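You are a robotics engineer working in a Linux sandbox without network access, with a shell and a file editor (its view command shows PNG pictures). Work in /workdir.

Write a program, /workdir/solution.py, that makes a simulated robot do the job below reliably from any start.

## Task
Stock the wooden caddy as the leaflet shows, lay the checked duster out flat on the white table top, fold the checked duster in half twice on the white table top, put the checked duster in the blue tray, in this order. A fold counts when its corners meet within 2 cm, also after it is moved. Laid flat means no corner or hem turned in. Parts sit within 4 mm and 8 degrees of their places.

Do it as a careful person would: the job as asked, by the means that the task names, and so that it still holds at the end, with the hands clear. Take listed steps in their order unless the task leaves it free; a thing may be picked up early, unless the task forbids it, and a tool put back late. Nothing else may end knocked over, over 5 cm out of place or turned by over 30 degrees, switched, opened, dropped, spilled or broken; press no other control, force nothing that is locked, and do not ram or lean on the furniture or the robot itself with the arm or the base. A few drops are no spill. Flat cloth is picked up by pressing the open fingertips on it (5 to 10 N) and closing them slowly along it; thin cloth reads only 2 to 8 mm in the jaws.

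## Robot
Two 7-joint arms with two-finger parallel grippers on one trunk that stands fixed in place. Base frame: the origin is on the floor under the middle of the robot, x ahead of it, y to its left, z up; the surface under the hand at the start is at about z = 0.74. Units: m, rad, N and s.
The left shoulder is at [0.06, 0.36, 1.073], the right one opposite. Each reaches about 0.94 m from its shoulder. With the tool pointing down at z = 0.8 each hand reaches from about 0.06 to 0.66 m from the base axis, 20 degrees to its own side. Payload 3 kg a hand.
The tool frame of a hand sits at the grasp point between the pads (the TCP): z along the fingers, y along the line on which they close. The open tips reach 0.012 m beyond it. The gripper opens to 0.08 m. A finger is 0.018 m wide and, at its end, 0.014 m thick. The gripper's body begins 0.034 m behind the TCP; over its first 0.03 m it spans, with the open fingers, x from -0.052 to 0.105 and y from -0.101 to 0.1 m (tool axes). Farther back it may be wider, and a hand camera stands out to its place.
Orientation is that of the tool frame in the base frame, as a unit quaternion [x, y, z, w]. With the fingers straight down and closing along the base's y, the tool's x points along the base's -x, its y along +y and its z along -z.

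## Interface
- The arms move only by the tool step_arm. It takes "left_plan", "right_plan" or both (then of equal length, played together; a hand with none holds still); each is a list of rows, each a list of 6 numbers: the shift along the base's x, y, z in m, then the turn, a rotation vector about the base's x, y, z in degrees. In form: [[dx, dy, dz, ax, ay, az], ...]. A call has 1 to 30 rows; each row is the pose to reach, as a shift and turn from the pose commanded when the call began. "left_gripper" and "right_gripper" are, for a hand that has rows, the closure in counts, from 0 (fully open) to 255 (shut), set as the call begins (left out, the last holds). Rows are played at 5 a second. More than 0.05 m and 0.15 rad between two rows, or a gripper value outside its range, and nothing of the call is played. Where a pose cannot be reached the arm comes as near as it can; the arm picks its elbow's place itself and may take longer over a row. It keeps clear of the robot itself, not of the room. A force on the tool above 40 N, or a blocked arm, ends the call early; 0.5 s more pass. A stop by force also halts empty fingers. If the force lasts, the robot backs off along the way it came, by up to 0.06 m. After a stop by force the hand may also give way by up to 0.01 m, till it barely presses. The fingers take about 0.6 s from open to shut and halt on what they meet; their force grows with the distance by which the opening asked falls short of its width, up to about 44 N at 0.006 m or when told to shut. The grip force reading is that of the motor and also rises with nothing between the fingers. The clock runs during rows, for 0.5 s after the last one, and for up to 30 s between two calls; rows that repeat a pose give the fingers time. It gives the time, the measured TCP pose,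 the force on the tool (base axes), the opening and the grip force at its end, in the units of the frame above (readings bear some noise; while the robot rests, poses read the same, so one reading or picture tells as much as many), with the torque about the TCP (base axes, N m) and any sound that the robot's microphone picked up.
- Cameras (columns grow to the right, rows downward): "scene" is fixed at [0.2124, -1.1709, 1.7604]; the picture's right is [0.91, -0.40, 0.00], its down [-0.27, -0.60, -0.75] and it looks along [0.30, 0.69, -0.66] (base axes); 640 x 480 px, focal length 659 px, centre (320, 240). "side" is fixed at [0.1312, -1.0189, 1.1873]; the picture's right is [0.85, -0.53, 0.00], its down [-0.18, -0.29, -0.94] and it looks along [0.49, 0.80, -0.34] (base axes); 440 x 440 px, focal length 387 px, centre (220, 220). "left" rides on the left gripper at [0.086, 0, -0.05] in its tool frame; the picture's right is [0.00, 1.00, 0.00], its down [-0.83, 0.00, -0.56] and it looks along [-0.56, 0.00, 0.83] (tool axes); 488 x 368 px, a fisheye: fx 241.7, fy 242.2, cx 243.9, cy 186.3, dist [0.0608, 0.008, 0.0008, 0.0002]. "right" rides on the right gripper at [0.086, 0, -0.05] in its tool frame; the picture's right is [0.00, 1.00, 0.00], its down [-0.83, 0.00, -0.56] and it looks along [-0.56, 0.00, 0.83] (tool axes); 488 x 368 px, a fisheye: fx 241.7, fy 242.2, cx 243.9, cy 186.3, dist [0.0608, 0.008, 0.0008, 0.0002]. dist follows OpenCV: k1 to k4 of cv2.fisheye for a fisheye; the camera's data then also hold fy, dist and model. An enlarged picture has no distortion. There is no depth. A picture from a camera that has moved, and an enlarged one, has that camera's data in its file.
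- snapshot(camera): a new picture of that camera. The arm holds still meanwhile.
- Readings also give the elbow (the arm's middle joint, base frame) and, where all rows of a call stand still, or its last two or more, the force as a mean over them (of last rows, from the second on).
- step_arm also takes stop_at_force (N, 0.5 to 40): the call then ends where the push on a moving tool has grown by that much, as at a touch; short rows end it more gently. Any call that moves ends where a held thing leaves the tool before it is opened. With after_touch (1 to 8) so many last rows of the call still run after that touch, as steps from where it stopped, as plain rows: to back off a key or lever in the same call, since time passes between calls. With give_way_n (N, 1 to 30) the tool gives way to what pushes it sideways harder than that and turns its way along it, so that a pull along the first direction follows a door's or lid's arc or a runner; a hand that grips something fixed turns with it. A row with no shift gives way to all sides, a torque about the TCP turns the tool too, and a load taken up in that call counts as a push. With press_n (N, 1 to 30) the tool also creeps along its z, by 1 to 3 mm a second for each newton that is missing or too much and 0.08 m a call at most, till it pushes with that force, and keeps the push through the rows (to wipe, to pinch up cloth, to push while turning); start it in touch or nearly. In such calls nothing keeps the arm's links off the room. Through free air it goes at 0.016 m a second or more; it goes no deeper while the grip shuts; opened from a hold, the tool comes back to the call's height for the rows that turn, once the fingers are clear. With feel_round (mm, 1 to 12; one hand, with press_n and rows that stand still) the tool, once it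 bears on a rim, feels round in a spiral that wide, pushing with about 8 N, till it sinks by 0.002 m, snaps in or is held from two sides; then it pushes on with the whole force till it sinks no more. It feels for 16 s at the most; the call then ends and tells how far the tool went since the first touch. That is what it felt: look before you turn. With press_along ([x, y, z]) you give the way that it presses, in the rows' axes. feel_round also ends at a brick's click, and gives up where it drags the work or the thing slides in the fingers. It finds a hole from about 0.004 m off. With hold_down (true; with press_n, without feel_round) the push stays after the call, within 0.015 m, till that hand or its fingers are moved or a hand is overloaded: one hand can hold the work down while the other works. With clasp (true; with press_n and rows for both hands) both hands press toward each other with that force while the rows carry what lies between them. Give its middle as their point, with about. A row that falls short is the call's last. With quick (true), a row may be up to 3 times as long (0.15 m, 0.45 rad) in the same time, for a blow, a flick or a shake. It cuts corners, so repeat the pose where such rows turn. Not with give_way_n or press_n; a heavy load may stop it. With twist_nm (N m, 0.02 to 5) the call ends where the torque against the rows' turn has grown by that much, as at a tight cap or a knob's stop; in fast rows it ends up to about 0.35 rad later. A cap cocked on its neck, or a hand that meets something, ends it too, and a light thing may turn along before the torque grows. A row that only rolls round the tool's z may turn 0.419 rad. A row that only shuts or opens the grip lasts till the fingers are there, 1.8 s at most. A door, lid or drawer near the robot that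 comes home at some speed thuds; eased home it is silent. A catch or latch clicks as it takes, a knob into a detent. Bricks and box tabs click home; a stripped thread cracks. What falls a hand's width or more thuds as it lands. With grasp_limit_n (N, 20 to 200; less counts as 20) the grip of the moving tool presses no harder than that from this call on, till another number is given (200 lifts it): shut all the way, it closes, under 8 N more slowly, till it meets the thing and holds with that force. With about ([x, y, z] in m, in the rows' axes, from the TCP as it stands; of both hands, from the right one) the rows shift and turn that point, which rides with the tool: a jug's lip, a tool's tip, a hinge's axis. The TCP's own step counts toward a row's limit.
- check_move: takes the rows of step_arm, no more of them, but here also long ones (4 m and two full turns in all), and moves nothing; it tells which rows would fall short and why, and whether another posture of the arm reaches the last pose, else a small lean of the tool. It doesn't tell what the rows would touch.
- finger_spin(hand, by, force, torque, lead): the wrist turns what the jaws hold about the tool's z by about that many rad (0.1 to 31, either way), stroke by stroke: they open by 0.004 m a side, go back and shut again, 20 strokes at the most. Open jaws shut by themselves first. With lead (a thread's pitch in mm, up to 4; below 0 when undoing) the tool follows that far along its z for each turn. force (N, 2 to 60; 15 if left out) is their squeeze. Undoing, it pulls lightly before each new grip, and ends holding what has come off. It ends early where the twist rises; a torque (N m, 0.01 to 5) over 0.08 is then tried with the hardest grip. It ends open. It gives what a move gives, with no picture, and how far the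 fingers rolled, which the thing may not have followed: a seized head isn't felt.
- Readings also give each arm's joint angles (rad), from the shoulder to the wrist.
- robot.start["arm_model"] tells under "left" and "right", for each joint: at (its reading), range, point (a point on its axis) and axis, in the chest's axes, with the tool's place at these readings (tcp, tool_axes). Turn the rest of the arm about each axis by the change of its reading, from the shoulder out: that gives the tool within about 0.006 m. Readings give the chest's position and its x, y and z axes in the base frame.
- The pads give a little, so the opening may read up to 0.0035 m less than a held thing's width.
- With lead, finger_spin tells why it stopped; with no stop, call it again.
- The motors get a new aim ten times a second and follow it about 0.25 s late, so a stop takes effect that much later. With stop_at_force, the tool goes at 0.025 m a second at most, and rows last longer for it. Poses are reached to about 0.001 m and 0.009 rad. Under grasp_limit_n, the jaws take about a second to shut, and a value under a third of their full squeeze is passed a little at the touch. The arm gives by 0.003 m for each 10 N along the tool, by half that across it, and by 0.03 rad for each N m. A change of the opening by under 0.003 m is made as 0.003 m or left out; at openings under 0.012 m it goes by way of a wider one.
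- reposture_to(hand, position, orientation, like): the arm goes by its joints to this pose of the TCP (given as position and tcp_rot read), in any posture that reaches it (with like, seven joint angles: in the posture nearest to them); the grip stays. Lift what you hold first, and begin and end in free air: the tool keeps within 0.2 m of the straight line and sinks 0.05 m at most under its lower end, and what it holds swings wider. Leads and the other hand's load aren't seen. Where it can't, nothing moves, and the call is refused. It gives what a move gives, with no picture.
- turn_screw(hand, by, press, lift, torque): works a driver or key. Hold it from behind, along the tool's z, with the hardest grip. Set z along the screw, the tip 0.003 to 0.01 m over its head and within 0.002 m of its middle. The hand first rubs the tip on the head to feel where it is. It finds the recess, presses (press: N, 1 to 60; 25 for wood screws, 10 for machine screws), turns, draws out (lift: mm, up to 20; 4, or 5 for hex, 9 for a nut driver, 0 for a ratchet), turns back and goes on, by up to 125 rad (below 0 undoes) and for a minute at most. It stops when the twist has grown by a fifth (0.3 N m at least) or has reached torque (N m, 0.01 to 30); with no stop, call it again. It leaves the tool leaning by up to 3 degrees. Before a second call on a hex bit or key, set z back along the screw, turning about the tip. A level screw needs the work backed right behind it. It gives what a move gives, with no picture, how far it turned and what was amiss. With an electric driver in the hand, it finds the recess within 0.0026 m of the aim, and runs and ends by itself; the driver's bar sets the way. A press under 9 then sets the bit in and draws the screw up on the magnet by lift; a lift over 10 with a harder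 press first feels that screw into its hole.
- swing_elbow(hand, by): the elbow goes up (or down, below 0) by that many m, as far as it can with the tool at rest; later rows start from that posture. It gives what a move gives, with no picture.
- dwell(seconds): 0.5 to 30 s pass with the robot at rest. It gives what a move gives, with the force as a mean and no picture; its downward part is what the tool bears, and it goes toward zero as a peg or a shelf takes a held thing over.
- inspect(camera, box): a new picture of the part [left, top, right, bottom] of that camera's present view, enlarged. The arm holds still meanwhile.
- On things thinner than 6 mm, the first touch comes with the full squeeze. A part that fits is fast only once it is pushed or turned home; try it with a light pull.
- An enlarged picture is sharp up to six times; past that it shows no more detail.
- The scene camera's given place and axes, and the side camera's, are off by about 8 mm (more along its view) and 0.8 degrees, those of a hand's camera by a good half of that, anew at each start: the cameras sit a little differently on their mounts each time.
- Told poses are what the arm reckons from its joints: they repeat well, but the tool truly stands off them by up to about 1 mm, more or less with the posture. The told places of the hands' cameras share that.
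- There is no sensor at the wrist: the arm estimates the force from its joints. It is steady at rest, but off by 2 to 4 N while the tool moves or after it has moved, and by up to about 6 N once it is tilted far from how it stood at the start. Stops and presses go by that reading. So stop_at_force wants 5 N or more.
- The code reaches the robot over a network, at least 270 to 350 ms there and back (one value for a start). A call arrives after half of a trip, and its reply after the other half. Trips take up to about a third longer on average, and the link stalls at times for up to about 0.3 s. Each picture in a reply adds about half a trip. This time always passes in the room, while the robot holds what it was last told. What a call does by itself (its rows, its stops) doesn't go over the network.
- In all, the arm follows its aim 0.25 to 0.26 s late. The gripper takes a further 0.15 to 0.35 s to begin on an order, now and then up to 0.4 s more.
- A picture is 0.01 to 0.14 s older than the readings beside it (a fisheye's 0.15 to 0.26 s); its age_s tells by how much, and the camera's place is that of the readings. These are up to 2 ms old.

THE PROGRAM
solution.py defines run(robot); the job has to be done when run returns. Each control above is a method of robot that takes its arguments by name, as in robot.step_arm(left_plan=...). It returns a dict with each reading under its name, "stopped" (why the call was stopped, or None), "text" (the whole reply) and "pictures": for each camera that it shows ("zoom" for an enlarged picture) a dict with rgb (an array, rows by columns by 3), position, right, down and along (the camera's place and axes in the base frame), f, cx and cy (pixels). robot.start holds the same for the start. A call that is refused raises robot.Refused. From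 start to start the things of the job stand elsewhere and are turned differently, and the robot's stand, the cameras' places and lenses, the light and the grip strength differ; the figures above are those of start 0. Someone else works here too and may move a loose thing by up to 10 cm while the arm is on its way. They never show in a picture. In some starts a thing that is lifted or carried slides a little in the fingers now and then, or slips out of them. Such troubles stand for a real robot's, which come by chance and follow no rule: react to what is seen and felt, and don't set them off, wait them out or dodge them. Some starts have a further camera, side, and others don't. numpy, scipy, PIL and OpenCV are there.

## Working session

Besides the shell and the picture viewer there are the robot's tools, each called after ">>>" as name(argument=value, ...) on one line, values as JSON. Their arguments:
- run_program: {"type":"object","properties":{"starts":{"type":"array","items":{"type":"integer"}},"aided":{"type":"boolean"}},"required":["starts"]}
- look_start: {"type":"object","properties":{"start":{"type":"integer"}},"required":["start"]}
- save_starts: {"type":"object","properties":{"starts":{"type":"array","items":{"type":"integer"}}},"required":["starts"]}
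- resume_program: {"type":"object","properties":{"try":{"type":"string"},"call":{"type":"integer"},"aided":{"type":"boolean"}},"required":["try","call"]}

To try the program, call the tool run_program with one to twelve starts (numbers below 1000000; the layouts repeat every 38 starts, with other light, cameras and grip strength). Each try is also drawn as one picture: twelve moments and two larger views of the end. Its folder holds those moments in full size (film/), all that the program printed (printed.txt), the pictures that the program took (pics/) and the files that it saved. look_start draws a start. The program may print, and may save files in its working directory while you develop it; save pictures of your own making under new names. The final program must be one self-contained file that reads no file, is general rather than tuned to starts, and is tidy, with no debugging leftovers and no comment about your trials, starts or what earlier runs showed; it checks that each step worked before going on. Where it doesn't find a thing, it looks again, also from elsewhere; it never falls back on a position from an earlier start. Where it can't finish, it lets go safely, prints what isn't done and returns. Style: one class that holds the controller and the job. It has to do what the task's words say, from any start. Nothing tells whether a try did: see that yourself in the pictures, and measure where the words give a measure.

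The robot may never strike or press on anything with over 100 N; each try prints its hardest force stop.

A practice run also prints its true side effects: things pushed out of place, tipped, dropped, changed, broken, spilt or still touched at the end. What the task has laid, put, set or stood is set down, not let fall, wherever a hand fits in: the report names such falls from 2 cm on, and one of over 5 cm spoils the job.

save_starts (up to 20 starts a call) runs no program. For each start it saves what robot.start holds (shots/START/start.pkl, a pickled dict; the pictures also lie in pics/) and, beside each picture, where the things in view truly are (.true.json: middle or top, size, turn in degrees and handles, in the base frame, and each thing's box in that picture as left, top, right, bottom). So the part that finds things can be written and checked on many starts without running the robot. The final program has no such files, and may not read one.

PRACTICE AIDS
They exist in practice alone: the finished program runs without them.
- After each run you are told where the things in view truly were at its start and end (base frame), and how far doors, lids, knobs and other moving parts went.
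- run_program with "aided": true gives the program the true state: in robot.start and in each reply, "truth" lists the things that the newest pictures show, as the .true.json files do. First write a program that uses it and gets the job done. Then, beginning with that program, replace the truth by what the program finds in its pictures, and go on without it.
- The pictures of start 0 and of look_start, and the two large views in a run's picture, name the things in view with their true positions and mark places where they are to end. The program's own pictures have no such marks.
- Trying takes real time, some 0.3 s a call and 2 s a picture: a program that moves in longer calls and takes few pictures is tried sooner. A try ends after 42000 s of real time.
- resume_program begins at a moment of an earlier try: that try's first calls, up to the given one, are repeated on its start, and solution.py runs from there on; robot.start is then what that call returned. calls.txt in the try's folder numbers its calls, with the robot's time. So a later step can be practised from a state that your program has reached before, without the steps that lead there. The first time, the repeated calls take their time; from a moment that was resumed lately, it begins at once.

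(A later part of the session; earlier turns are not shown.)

View /workdir/view/a.png

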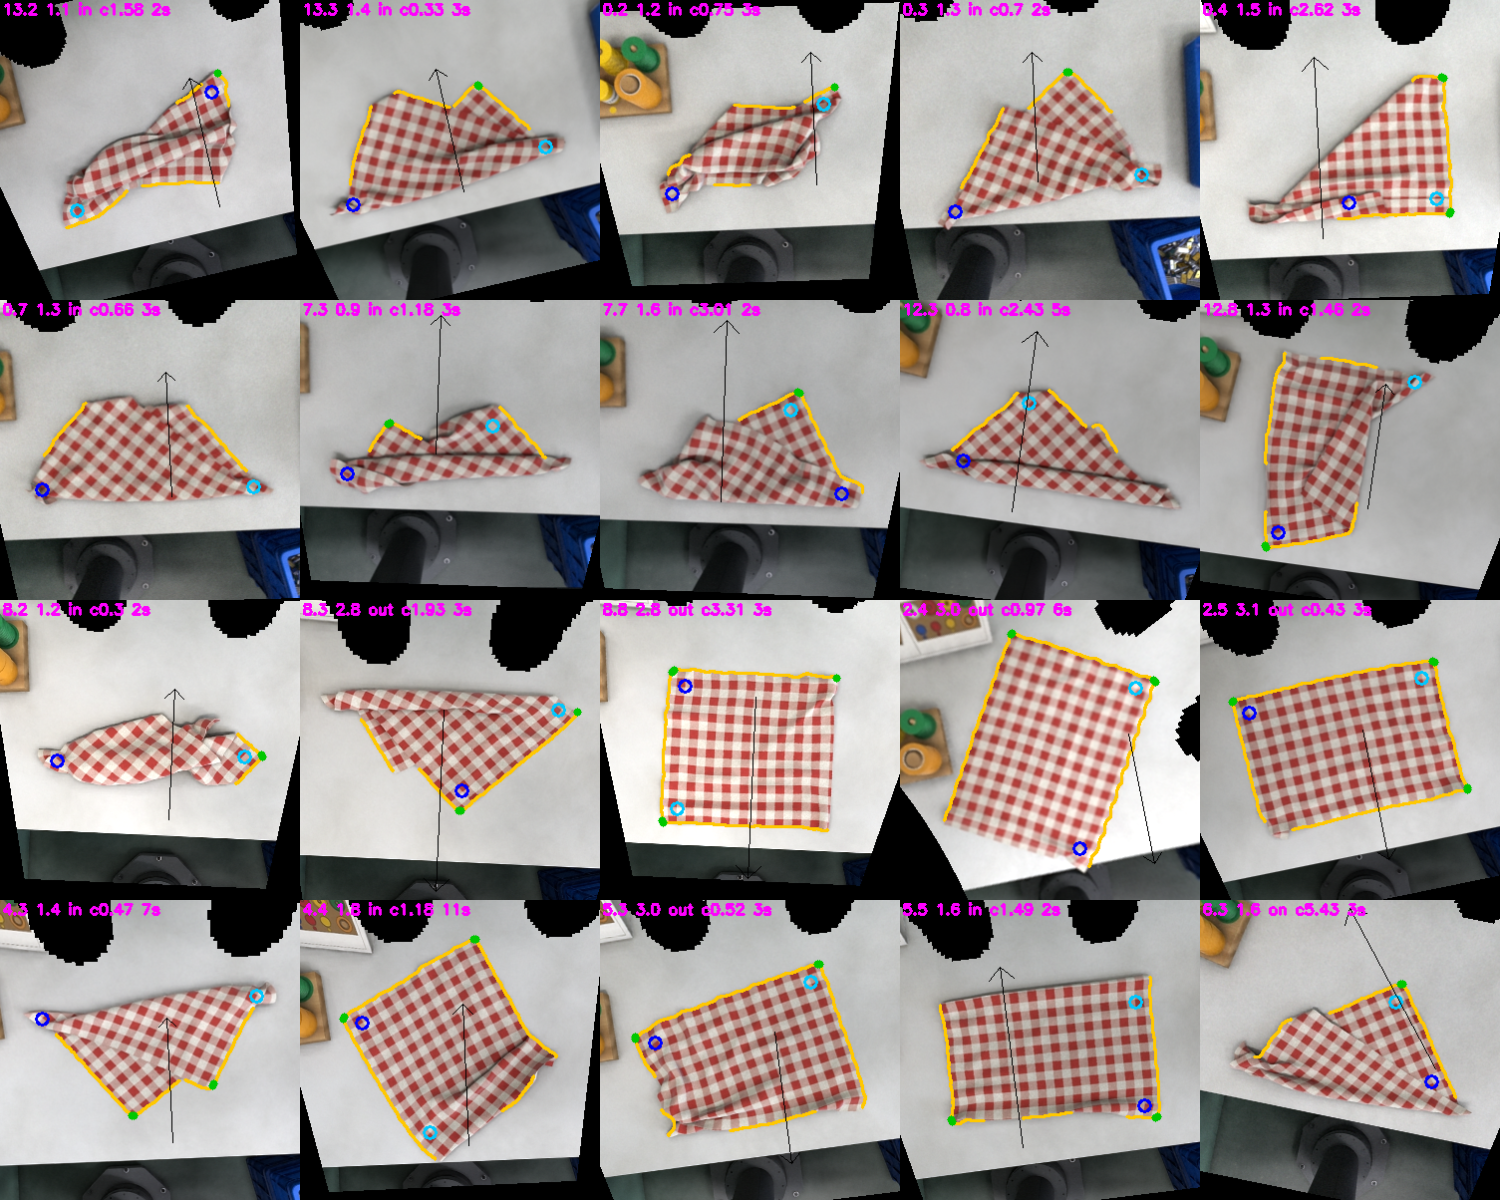

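```bash
cd /workdir && wc -l src/*.py && cat src/a_head.py src/b_geometry.py
```

```text
    79 src/a_head.py
   513 src/b_geometry.py
   341 src/c_control.py
   248 src/d_see.py
   262 src/e_parts.py
   268 src/f_stock.py
    54 src/g_look.py
   185 src/h_cloth.py
   116 src/i_flat.py
   123 src/j_fold.py
    38 src/k_run.py
  2227 total
"""Stock the caddy, lay the duster flat, fold it twice and put it in the tray.

Lengths are in metres and angles in radians, in the base frame unless said
otherwise. A pose is a 4 x 4 matrix; a place on the table is (x, y, yaw).
"""
import itertools
from collections import namedtuple
from contextlib import suppress

import cv2
import numpy as np
from scipy import ndimage
from scipy.optimize import least_squares
from scipy.spatial.transform import Rotation

HANDS = ("left", "right")
OTHER = {"left": "right", "right": "left"}
SIDE = {"left": 1.0, "right": -1.0}
FULL_OPEN = 0.08
CAMERA_SEAT = np.array([0.086, 0.0, -0.05])
STAND_HALF = np.array([0.165, 0.51])
COLUMN_RADIUS = 0.1

TABLE_Z = 0.74
TABLE_HALF = np.array([0.352, 0.685])
WALL_GAP = 0.0
TRAY_HALF = np.array([0.145, 0.1175])
TRAY_HEIGHT = 0.035
TRAY_FLOOR = 0.004
LEAFLET_HALF_WIDTH = 0.21
LEAFLET_HEIGHT = 0.265
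LEAFLET_SETBACK = 0.096
LEAFLET_DEPTH = 0.193

HUES = {"red": 2, "amber": 32, "yellow": 49, "green": 141, "blue": 221}
BOARD_HALF = np.array([0.066, 0.126])
BOARD_Z = TABLE_Z + 0.018
PEG_RADIUS, PEG_Z, DISC_RADIUS = 0.005, TABLE_Z + 0.07, 0.026
HOLE_RADIUS, HOLE_Z, DOT_RADIUS, DOT_X = 0.0173, TABLE_Z + 0.006, 0.0063, -0.056
POST_RADIUS, POST_Z, POST_XY = 0.014, TABLE_Z + 0.08, (-0.031, -0.088)
CARRY_Z = POST_Z + 0.02
JAW_PLAY = 0.011
SPINS = np.radians(np.arange(0, 360, 10))

DUSTER_HALF = np.array([0.207, 0.157])
CHECK = 0.0356
HEM_STRIPE = 0.0055
HEAP_Z = TABLE_Z + 0.07
PINCH_Z = TABLE_Z + 0.014
THINNEST = 0.0012
SLIDE_SPAN, TIP_SPAN, FOLD_SPAN, STACK_SPAN = 0.02, 0.042, 0.07, 0.076
INSET = 0.031
NARROWEST = 0.16
LONGEST_HANG = 0.5
DRAG = 0.06
EDGE_GAP = 0.035
PRESS_REACH = 0.41
HOVER = 0.08
GIVE = 0.00055

# A round part: its radius, the radius of its bore, its height, its outer rims as (radius, height),
# how high over its foot it is gripped, and the height at which it enters its seat.
Shape = namedtuple("Shape", "name radius bore height rims grip mouth")
SPOOL = Shape("spool", 0.022, 0.0058, 0.044, ((0.022, 0.0), (0.022, 0.044)), 0.033, PEG_Z)
POT = Shape("pot", 0.018, 0.0, 0.048, ((0.016, 0.002), (0.018, 0.039), (0.018, 0.048)), 0.041, BOARD_Z)
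ROLL = Shape("tape roll", 0.027, 0.017, 0.019, ((0.027, 0.0), (0.027, 0.019)), 0.02, POST_Z)

# A part: where its foot is and which way its axis points. The leaflet's steps give that in the caddy's frame.
Part = namedtuple("Part", "colour shape spot axis", defaults=[(0.0, 0.0, 1.0)])
STOCK = (Part("green", SPOOL, (0.036, -0.093, BOARD_Z)), Part("yellow", SPOOL, (0.036, -0.031, BOARD_Z)),
         Part("red", SPOOL, (0.036, 0.031, BOARD_Z)), Part("white", SPOOL, (0.036, 0.093, BOARD_Z)),
         Part("yellow", POT, (-0.028, -0.019, HOLE_Z)), Part("red", POT, (-0.028, 0.037, HOLE_Z)),
         Part("blue", POT, (-0.028, 0.093, HOLE_Z)),
         *(Part("amber", ROLL, (*POST_XY, BOARD_Z + below * ROLL.height)) for below in range(3)))

# A way to take cloth: how much it promises, the two spots to pinch, how far it will hang, and whether by a whole hem.
Hold = namedtuple("Hold", "merit spots hang whole")


def unit(vector):
    """The vector (or each vector of an array) scaled to length one."""
    vector = np.asarray(vector, float)
    return vector / np.maximum(np.linalg.norm(vector, axis=-1, keepdims=True), 1e-12)


def length(vector):
    """The length of a vector, or of each vector of an array."""
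    return np.linalg.norm(vector, axis=-1)


def heading(angle):
    """The level unit vector of a yaw angle."""
    return np.stack([np.cos(angle), np.sin(angle)], -1)


def bearing(vector):
    """The yaw angle of a level vector."""
    vector = np.asarray(vector)
    return np.arctan2(vector[..., 1], vector[..., 0])


def leftward(vector):
    """A level vector turned by a quarter turn to the left."""
    return np.stack([-vector[..., 1], vector[..., 0]], -1)


def wrap(angle):
    """The angle brought into -pi to pi."""
    return (angle + np.pi) % (2 * np.pi) - np.pi


def at_height(xy, z):
    """Level points with a height added."""
    xy = np.asarray(xy, float)[..., :2]
    return np.concatenate([xy, np.broadcast_to(z, xy.shape[:-1])[..., None]], -1)


def to_base(place, points):
    """Points given in the frame of a place (or of many places), in the base frame."""
    place, points = np.asarray(place, float), np.asarray(points, float)
    ahead = heading(place[..., 2])
    xy = place[..., :2] + points[..., :1] * ahead + points[..., 1:2] * leftward(ahead)
    return xy if points.shape[-1] == 2 else at_height(xy, points[..., 2])


def to_local(place, points):
    """Level points of the base frame, in the frame of a place."""
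    place = np.asarray(place, float)
    offset, ahead = np.asarray(points)[..., :2] - place[..., :2], heading(place[..., 2])
    return np.stack([(offset * ahead).sum(-1), (offset * leftward(ahead)).sum(-1)], -1)


def within(place, half, points):
    """Which points lie over the rectangle of these half sides at a place."""
    return (np.abs(to_local(place, points)) < half).all(-1)


def rigid(rotation, position):
    """The pose with this rotation matrix and position."""
    result = np.eye(4)
    result[:3, :3], result[:3, 3] = rotation, position
    return result


def upright(position, yaw=0.0):
    """The pose at a position that is only turned about the vertical."""
    return rigid(Rotation.from_rotvec([0.0, 0.0, yaw]).as_matrix(), position)


def transform(frame, points):
    """Points carried along by a pose."""
    return np.asarray(points) @ frame[:3, :3].T + frame[:3, 3]


def tool_pose(position, yaw=0.0, lean=(0.0, 0.0)):
    """A hand with its fingers down, its camera facing yaw and its jaws closing across that.

    lean is a level vector: the fingers point that way, tilted by its length.
    """
    tilt = Rotation.from_rotvec([lean[1], -lean[0], 0.0]) * Rotation.from_rotvec([0.0, 0.0, yaw])
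    return rigid(tilt.as_matrix() @ np.diag([-1.0, 1.0, -1.0]), position)


def camera_pose(eye, yaw, lean):
    """The tool pose, turned as in tool_pose, that has the hand's camera at eye."""
    pose = tool_pose(eye, yaw, lean)
    return rigid(pose[:3, :3], transform(pose, -CAMERA_SEAT))


def shifted(pose, up=0.0, level=(0.0, 0.0)):
    """The pose moved upward and along a level vector."""
    return rigid(pose[:3, :3], pose[:3, 3] + [level[0], level[1], up])


def turn_between(first, second):
    """The rotation vectors that take the first poses' axes to the second's."""
    change = second[..., :3, :3] @ np.swapaxes(first[..., :3, :3], -1, -2)
    return Rotation.from_matrix(change.reshape(-1, 3, 3)).as_rotvec().reshape(change.shape[:-1])


def subdivide(paths, step, swing):
    """Paths (per hand: alternatives x waypoints) cut into short moves that keep in step."""
    pieces = {hand: [path[:, :1]] for hand, path in paths.items()}
    for k in range(1, next(iter(paths.values())).shape[1]):
        legs = {hand: (path[:, k, :3, 3] - path[:, k - 1, :3, 3], turn_between(path[:, k - 1], path[:, k]))
                for hand, path in paths.items()}
        count = 1 + int(max(max(length(shift).max() / step, length(turn).max() / swing)
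                            for shift, turn in legs.values()))
        for hand, (shift, turn) in legs.items():
            for share in np.arange(1, count + 1) / count:
                poses = paths[hand][:, k - 1].copy()
                poses[:, :3, :3] = Rotation.from_rotvec(share * turn).as_matrix() @ poses[:, :3, :3]
                poses[:, :3, 3] += share * shift
                pieces[hand].append(poses[:, None])
    return {hand: np.concatenate(poses, 1) for hand, poses in pieces.items()}


def block(place, half, top, radius=0.0):
    """An obstacle: a box with rounded upright edges that stands on the floor."""
    return np.array([*place, *half, radius, top], float)


def side_gap(obstacle, points):
    """The level distance of points from an obstacle, below zero inside it."""
    beyond = np.abs(to_local(obstacle[:3], points)) - obstacle[3:5]
    return length(np.maximum(beyond, 0)) + np.minimum(beyond.max(-1), 0) - obstacle[5]


def gap(obstacles, points):
    """The distance of points from the nearest obstacle, below zero inside one."""
    least = np.full(points.shape[:-1], 1.0)
    for obstacle in obstacles:
        near = points[..., 2] < obstacle[6] + 0.12
        aside, above = side_gap(obstacle, points[near]), points[near][:, 2] - obstacle[6]
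        distance = np.hypot(np.maximum(aside, 0), np.maximum(above, 0)) + np.minimum(np.maximum(aside, above), 0)
        least[near] = np.minimum(least[near], distance)
    return least


def rectangle(half):
    """The corners of a rectangle about the origin, anticlockwise."""
    return np.array([[1, 1], [-1, 1], [-1, -1], [1, -1]]) * np.asarray(half, float)


def along_sides(corners, count=24):
    """Points spread over the sides of a polygon: the first of each side, then the second, and so on."""
    return np.concatenate(np.linspace(corners, np.roll(corners, -1, 0), count))


def grid(*axes):
    """All combinations of the values on the axes, one a row."""
    return np.stack(np.meshgrid(*axes, indexing="ij"), -1).reshape(-1, len(axes))


def project(view, points):
    """The pixels at which a view shows points."""
    local = (np.asarray(points) - view["frame"][:3, 3]) @ view["frame"][:3, :3]
    if view["dist"] is None:
        scale = 1 / np.maximum(local[..., 2], 1e-4)
    else:
        radius = np.maximum(np.hypot(local[..., 0], local[..., 1]), 1e-9)
        angle = np.arctan2(radius, local[..., 2])
        scale = angle * np.polyval([*view["dist"][::-1], 1.0], angle ** 2) / radius
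    return view["centre"] + view["focal"] * local[..., :2] * scale[..., None]


def sight_lines(view, pixels):
    """The directions in which a view's pixels look."""
    flat = (np.asarray(pixels, float) - view["centre"]) / view["focal"]
    if view["dist"] is None:
        local = unit(at_height(flat, 1.0))
    else:
        angles = np.linspace(0, 1.6, 800)
        angle = np.interp(length(flat), angles * np.polyval([*view["dist"][::-1], 1.0], angles ** 2), angles)
        local = at_height(unit(flat) * np.sin(angle)[..., None], np.cos(angle))
    return local @ view["frame"][:3, :3].T


def ground(view):
    """Where the sight line of each pixel of a view meets the plane of the table."""
    rows, columns = view["image"].shape[:2]
    lines = sight_lines(view, np.stack(np.meshgrid(np.arange(columns), np.arange(rows)), -1))
    eye = view["frame"][:3, 3]
    return eye + lines * (TABLE_Z - eye[2]) / np.minimum(lines[..., 2:], -0.01)


def sample(view, points, image=None):
    """What a view (or an image made of it) shows at points; NaN where they are hidden."""
    image = view["image"] if image is None else image
    pixels = project(view, points).astype(np.float32)
    count = pixels.size // 2
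    rows = np.resize(pixels, (count // 1024 + 1, 1024, 2))
    values = cv2.remap(image, rows, None, cv2.INTER_LINEAR, borderValue=(np.nan,) * 4)
    return values.reshape(-1, *image.shape[2:])[:count].reshape(*pixels.shape[:-1], *image.shape[2:])


def level_grid(centre, reach, step, z):
    """A square raster of points about a centre; columns run along x and rows along y."""
    ticks = np.arange(-round(reach / step), round(reach / step) + 1) * step
    return at_height(np.stack(np.meshgrid(ticks, ticks), -1) + np.asarray(centre)[:2], z)


def lightness(image):
    """High on the table and on most things on it, low on the green walls and the dark floor."""
    red, green, blue = np.moveaxis(np.log(image + 8), -1, 0)
    return np.maximum(red, blue) - 5 * np.clip(np.minimum(green - red, 3 * (green - blue)), 0, 0.2)


def blueness(image):
    """High on what is blue."""
    return 2 * np.clip(np.log((image[..., 2] + 8) / (image[..., :2].max(-1) + 8)), 0, 0.5)


def tint(image, colour):
    """From 0 to 1: how clearly each pixel has a colour. White stands for any light grey."""
    hue, saturation, value = np.moveaxis(cv2.cvtColor(np.nan_to_num(image), cv2.COLOR_RGB2HSV), -1, 0)
    if colour == "white":
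        share = np.clip((0.25 - saturation) / 0.1, 0, 1) * np.clip((value - 70) / 40, 0, 1)
    else:
        least = 0.25 if colour == "amber" else 0.35
        off = np.abs((hue - HUES[colour] + 180) % 360 - 180)
        share = np.clip((saturation - least) / 0.15, 0, 1) * np.clip((11 - off) / 4, 0, 1) * (value > 25)
    return np.where(np.isfinite(image[..., 0]), share, np.nan).astype(np.float32)


def redness(image):
    """High on what is red or pink, as three in four of the duster's checks are; about zero on the table."""
    red, green, blue = np.moveaxis(np.log(image + 8), -1, 0)
    return red - green - np.abs(green - blue)


def reddish(image):
    """From 0 to 1: how clearly each pixel is red or pink, as three in four of the duster's checks are."""
    red, green, blue = np.moveaxis(np.log(image + 8), -1, 0)
    return np.clip((red - green - 1.5 * np.abs(green - blue) - 0.05) / 0.08, 0, 1)


def disc(radius):
    """A round brush of a radius in pixels."""
    return cv2.getStructuringElement(cv2.MORPH_ELLIPSE, (2 * radius + 1,) * 2)


def largest_patch(mask, reach):
    """The rows and columns of the border of a mask's largest patch, gaps of a reach (in pixels) closed."""
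    borders, _ = cv2.findContours(cv2.morphologyEx(mask, cv2.MORPH_CLOSE, disc(reach)), cv2.RETR_EXTERNAL,
                                  cv2.CHAIN_APPROX_NONE)
    return tuple(max(borders, key=cv2.contourArea, default=np.zeros((0, 1, 2), int))[::-1, 0, ::-1].T)


def evenly(loop, step):
    """Points a step apart along a closed line, slightly smoothed."""
    loop = ndimage.gaussian_filter1d(loop, 1.5, axis=0, mode="wrap")
    loop = np.vstack([loop, loop[:1]])
    run = np.r_[0.0, np.cumsum(length(np.diff(loop, axis=0)))]
    return np.transpose([np.interp(np.arange(0, run[-1], step), run, axis) for axis in loop.T])


def hull_line(outline):
    """The outline with its bays bridged."""
    hull = outline[cv2.convexHull(np.float32(outline), returnPoints=False)[:, 0]]
    return np.vstack([np.linspace(start, end, 1 + int(length(end - start) / 0.002), endpoint=False)
                      for start, end in zip(hull, np.roll(hull, -1, 0))])


def line_through(points):
    """The middle of points and the way, from the first toward the last, of the line that fits them best."""
    way = np.linalg.svd(points - points.mean(0), full_matrices=False)[2][0]
    return points.mean(0), way * np.sign(way @ (points[-1] - points[0]))


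def crossing(first, second):
    """Where two level lines, each a point and a way, meet."""
    return first[0] + first[1] * np.linalg.lstsq(np.c_[first[1], -second[1]], second[0] - first[0], rcond=None)[0][0]


def tips_of(outline):
    """The tips of an outline, as rows of x, y, the yaw that each points to and its angle.

    A tip with square sides is taken to be where they meet, for a cream check there is not in the outline.
    """
    ahead, behind = (unit(np.roll(outline, -reach, 0) - outline) for reach in (25, -25))
    angles, tips = (bearing(behind) - bearing(ahead)) % (2 * np.pi), []
    for k in np.flatnonzero((angles == ndimage.minimum_filter1d(angles, 51, mode="wrap")) & (angles < 2.35)):
        sides = [line_through(outline[(k + way * np.arange(9, 42)) % len(outline)]) for way in (1, -1)]
        corner, cosine = crossing(*sides), sides[0][1] @ sides[1][1]
        if abs(cosine) < 0.4 and length(corner - outline[k]) < 0.02:
            tips.append([*corner, bearing(-sides[0][1] - sides[1][1]), np.arccos(cosine)])
        else:
            tips.append([*outline[k], bearing(-ahead[k] - behind[k]), angles[k]])
    return np.reshape(tips, (-1, 4))


def hem_marks(view, outline):
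    """Along an outline: about 1 on a red hem, -1 on a cream one, and unsteady on a fold.

    The first stripe runs along every hem at the same distance from it.
    """
    ways = ndimage.uniform_filter1d(np.roll(outline, -9, 0) - np.roll(outline, 9, 0), 9, axis=0, mode="wrap")
    places = np.c_[ndimage.uniform_filter1d(outline, 17, axis=0, mode="wrap"), bearing(ways)]
    patch = CHECK * grid(np.arange(-3.5, 4) / 8, np.arange(1, 13) / 12)
    points = at_height(to_base(places[:, None], patch), TABLE_Z + 0.004)
    tones = np.nan_to_num(sample(view, points, redness(view["image"])))
    return (tones * np.cos(2 * np.pi * (patch[:, 1] - HEM_STRIPE) / CHECK)).mean(1) / (0.45 * tones.std() + 1e-6)


def hems_of(outline, marks):
    """The stretches of hem in an outline: their points, and at which of their two ends they meet another squarely."""
    kinds = np.round(ndimage.median_filter(marks, 21, mode="wrap")).clip(-1, 1)
    square, cut = np.zeros(len(outline), bool), 0
    for tip in tips_of(outline):
        cut = length(outline - tip[:2]).argmin()
        sides = (cut + np.outer([1, -1], np.arange(30))) % len(outline)
        kinds[sides[:, :15]], kinds[cut] = kinds[sides[:, 15:16]], 0
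        square[sides[:, 1]] = abs(tip[3] - np.pi / 2) < 0.45 and np.abs(marks[sides[:, 14:]].mean(1)).min() > 0.55
    runs = [list(run) for kind, run in itertools.groupby(np.roll(np.arange(len(outline)), -cut), kinds.item) if kind]
    return [(outline[run], square[[run[0], run[-1]]]) for run in runs]


def holds_of(outline, marks, table):
    """Ways to take cloth with two hands, so that it hangs more open: by a hem, the more of it the better, or by tips."""
    holds = []
    for points, square in hems_of(outline, marks):
        run = length(np.diff(points[::5], axis=0)).sum() + 0.014
        overhangs = ~within(table, TABLE_HALF - 0.008, points[[0, -1]])
        whole, square = np.abs(run - 2 * DUSTER_HALF).min() < 0.018 or overhangs.sum() == 1, square | (overhangs > overhangs[::-1])
        merit, square = 0.3 + 2.5 * run + 0.6 * square.sum() + 0.5 * whole, square & (whole or not square.all())
        spare = length(points[0] - points[-1]) - NARROWEST - INSET * square.sum()
        insets = np.where(square, INSET, min(spare / max(2 - square.sum(), 1), 0.055))
        if spare > 0 and insets.min() > 0.006 and not overhangs.all():
            ends = [way[int(inset / 0.002) - 2:][:16] for way, inset in zip((points, points[::-1]), insets)]
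            spots = [end[0] + side * INSET * unit(leftward(end[-1] - end[0])) for end, side in zip(ends, (1, -1))]
            hang = np.interp(run, [0.3, 0.33, 0.34, 0.4], [0.365, 0.365, 0.29, 0.265])
            holds.append(Hold(merit, np.array(spots), hang, square.all()))
    for pair in itertools.combinations(tips_of(outline), 2):
        spots = np.array([to_base(tip[:3], [-0.04, 0.0]) for tip in pair])
        span = length(spots[0] - spots[1])
        if span > 0.2:
            holds.append(Hold(1.3 + span - 0.2 * (pair[0][3] + pair[1][3]), spots, np.interp(span, [0.27, 0.3, 0.42], [0.36, 0.28, 0.25]), False))
    return holds


def sheet_fit(outline, half):
    """The place at which a rectangle of these half sides covers an outline and runs along most of it."""
    def rate(places, step):
        beyond = (np.abs(to_local(places[:, None], outline[::4])) - half).max(-1) / (step + 0.004)
        return np.exp(-beyond ** 2) - (beyond > 1)

    offsets = np.linspace(-0.05, 0.05, 11)
    places = grid(offsets, offsets, np.arange(0, np.pi, 0.05)) + [*(outline.min(0) + outline.max(0)) / 2, 0]
    return best_place(rate, places, 0.01, 0.001, length(half))[0]


def corners_of(outline, half):
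    """The corners, anticlockwise, at which the four sides of a sheet meet; its first side spans half[0] twice."""
    outline = hull_line(outline)
    local = to_local(sheet_fit(outline, half), outline)
    local = (local - local.min(0)) / np.ptp(local, axis=0) - 0.5
    sides = [line_through(outline[(local @ way > 0) & (np.abs(local @ leftward(way)) < 0.8 * (local @ way))])
             for way in heading(np.arange(4) * np.pi / 2)]
    return np.array([crossing(sides[k], sides[k - 3]) for k in range(4)])


def lies_flat(outline, marks, slack):
    """Whether an outline is four whole, straight hems with their corners, give or take slack."""
    corners = corners_of(outline, DUSTER_HALF)
    excess = length(corners - np.roll(corners, -1, 0)) - np.tile(2 * DUSTER_HALF, 2)
    ways = outline - along_sides(corners, 14)[:, None]
    misses, marks = length(ways).min(1), marks[length(ways).argmin(1)].reshape(-1, 4)[1:-1]
    print("  lies", np.round(np.r_[excess, misses[:4].max(), misses[4:-4].max()] * 1000), marks.mean(0).round(2))
    return (np.abs(excess).max() < 0.011 + slack and misses.max() < 0.012 + slack
            and (marks.mean(0)[:2] * marks.mean(0)[2:]).max() < -0.4)


def halving_line(corners, weight):
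    """The near and the far end of the line that halves a sheet's first side, which is the near one, and its third.

    If the sheet is askew, weight tells how much the near corners' meeting counts against the far ones'.
    """
    near, far = corners[:2].mean(0), corners[2:].mean(0)
    square = unit(leftward(weight * (corners[1] - corners[0]) + (1 - weight) * (corners[2] - corners[3])))
    line = (weight * near + (1 - weight) * far, weight * square + (1 - weight) * unit(far - near))
    return np.array([crossing(line, line_through(side)) for side in (corners[:2], corners[2:])])


def tracks_of(grip, rows):
    """Each hand's rows of x, y, yaw and z, as a grip (each hand's place in it) goes along rows."""
    return {hand: np.c_[to_base(rows[:, :3], place[:2]), rows[:, 2] + place[2], rows[:, 3]]
            for hand, place in grip.items()}


def ring_mean(image, inner, outer):
    """At each pixel, the mean of an image between two radii (in pixels)."""
    distance = length(level_grid((0, 0), outer + 1, 1, 0))
    ring = np.clip(np.minimum(outer - distance, distance - inner) + 0.5, 0, 1)
    return cv2.filter2D(image, -1, ring / ring.sum())


def circle(centre, radius, count=40):
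    """Points on a level circle."""
    return np.asarray(centre) + at_height(radius * heading(np.linspace(0, 2 * np.pi, count, endpoint=False)), 0.0)


def rim(centre, radius, count=40):
    """Short strokes (pairs of points) along a level circle."""
    points = circle(centre, radius, count)
    return np.stack([points, points + 0.01 * at_height(leftward(points - centre), 0.0)], 1)


def pose_of(part):
    """The pose of a part (or of many), with z along its axis and y level."""
    axis = unit(part.axis)
    across = at_height(leftward(heading(bearing(axis))), 0.0)
    pose = np.tile(np.eye(4), (*axis.shape[:-1], 1, 1))
    pose[..., :3, :] = np.stack([np.cross(across, axis), across, axis, part.spot], -1)
    return pose


def middle_of(part):
    """The middle of a part."""
    return part.spot + unit(part.axis) * part.shape.height / 2


def flipped(part):
    """A part turned end over end."""
    return part._replace(spot=2 * middle_of(part) - part.spot, axis=-unit(part.axis))


def stands(part):
    """Whether a part stands upright on the table."""
    return part.axis[2] > 0.99 and part.spot[2] < TABLE_Z + 0.002


def hull_of(part, margin=0.003):
    """Points that span a part (or each of many)."""
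    points = np.vstack([circle([0, 0, up + np.sign(up - 0.01) * margin], radius + margin, 24)
                        for radius, up in part.shape.rims])
    pose = pose_of(part)
    return points @ np.swapaxes(pose[..., :3, :3], -1, -2) + pose[..., None, :3, 3]


def block_of(part):
    """A part as an obstacle."""
    rise, level, (_, radius, _, height, *_) = abs(part.axis[2]), length(part.axis[:2]), part.shape
    return block([*middle_of(part)[:2], bearing(part.axis)], (level * height / 2, (1 - rise) * radius),
                 middle_of(part)[2] + rise * height / 2 + level * radius, rise * radius)


def hull_of_block(obstacle, margin=0.003):
    """Points that span what stands of an obstacle above the table."""
    rounded = circle([0, 0, 0], obstacle[5] + margin, 12)[:, :2]
    outline = to_base(obstacle[:3], np.concatenate(along_sides(rectangle(obstacle[3:5]), 6)[:, None] + rounded))
    return np.vstack([at_height(outline, TABLE_Z), at_height(outline, obstacle[6] + margin)])


def covered(view, hulls):
    """The pixels of a view that convex bodies, each given by points, take up."""
    mask = np.zeros(view["image"].shape[:2], np.uint8)
    for points in hulls:
        pixels = np.clip(np.round(project(view, points)), -5000, 5000).astype(np.int32)
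        cv2.fillConvexPoly(mask, cv2.convexHull(pixels), 1)
    return mask > 0


def best_place(rate, places, step, finest, size):
    """Search from places, about step apart, for the one that rate(places, step) likes best.

    rate gives a row of marks for each place. Gives the place and its marks.
    """
    while True:
        marks = rate(places, step)
        order = np.argsort(-marks.sum(1))
        if step < finest:
            return places[order[0]], marks[order[0]]
        step /= 1.6
        nearby = grid(*[np.linspace(-step, step, 4)] * 3) / [1, 1, size]
        places = (places[order[:16], None] + nearby).reshape(-1, 3)


def fit_edges(view, strokes, pose, freedom, reaches=(6, 4, 2.5, 2)):
    """Move a body till its edges, given as strokes in its own frame, lie on those of a view.

    freedom tells how far it may shift along and turn about its own axes; reaches are in pixels.
    Gives its pose and the share of the strokes in sight that lie on an edge.
    """
    image, free = view["image"] - 0.55 * view["image"].mean(-1, keepdims=True), np.flatnonzero(freedom)

    def posed(amounts):
        change = np.zeros(6)
        change[free] = amounts * np.asarray(freedom)[free]
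        return pose @ rigid(Rotation.from_rotvec(change[3:]).as_matrix(), change[:3])

    def misses(amounts, points, edges, normals):
        return np.r_[((project(view, transform(posed(amounts), points)) - edges) * normals).sum(1), 0.3 * amounts]

    amounts = np.zeros(len(free))
    for reach in reaches:
        pixels, ticks = project(view, transform(posed(amounts), strokes)), np.arange(-reach, reach + 0.1, 0.25)
        normals = unit(leftward(pixels[:, 1] - pixels[:, 0]))
        ahead, behind = (cv2.remap(image, np.float32(pixels[:, :1] + (ticks + way)[:, None] * normals[:, None]),
                                   None, cv2.INTER_LINEAR, borderValue=(np.nan,) * 4) for way in (1.0, -1.0))
        steps = length(ahead - behind)
        seen, steps = np.isfinite(steps).all(1), np.nan_to_num(steps)
        peaks = ticks[steps.argmax(1)]
        weights = np.maximum(steps - 0.7 * steps.max(1, keepdims=True), 0) * (np.abs(ticks - peaks[:, None]) < 1.6)
        edges = pixels[:, 0] + (weights @ ticks / (weights.sum(1) + 1e-9))[:, None] * normals
        clear = seen & (steps.max(1) > 3.5) & (np.abs(peaks) < reach)
        best = least_squares(misses, amounts, args=(strokes[clear, 0], edges[clear], normals[clear]),
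                             loss="cauchy", f_scale=reach / 8, max_nfev=20)
        amounts = best.x
    return posed(amounts), (np.abs(best.fun[:clear.sum()]) < 0.7).sum() / max(seen.sum(), 0.3 * len(strokes))
```

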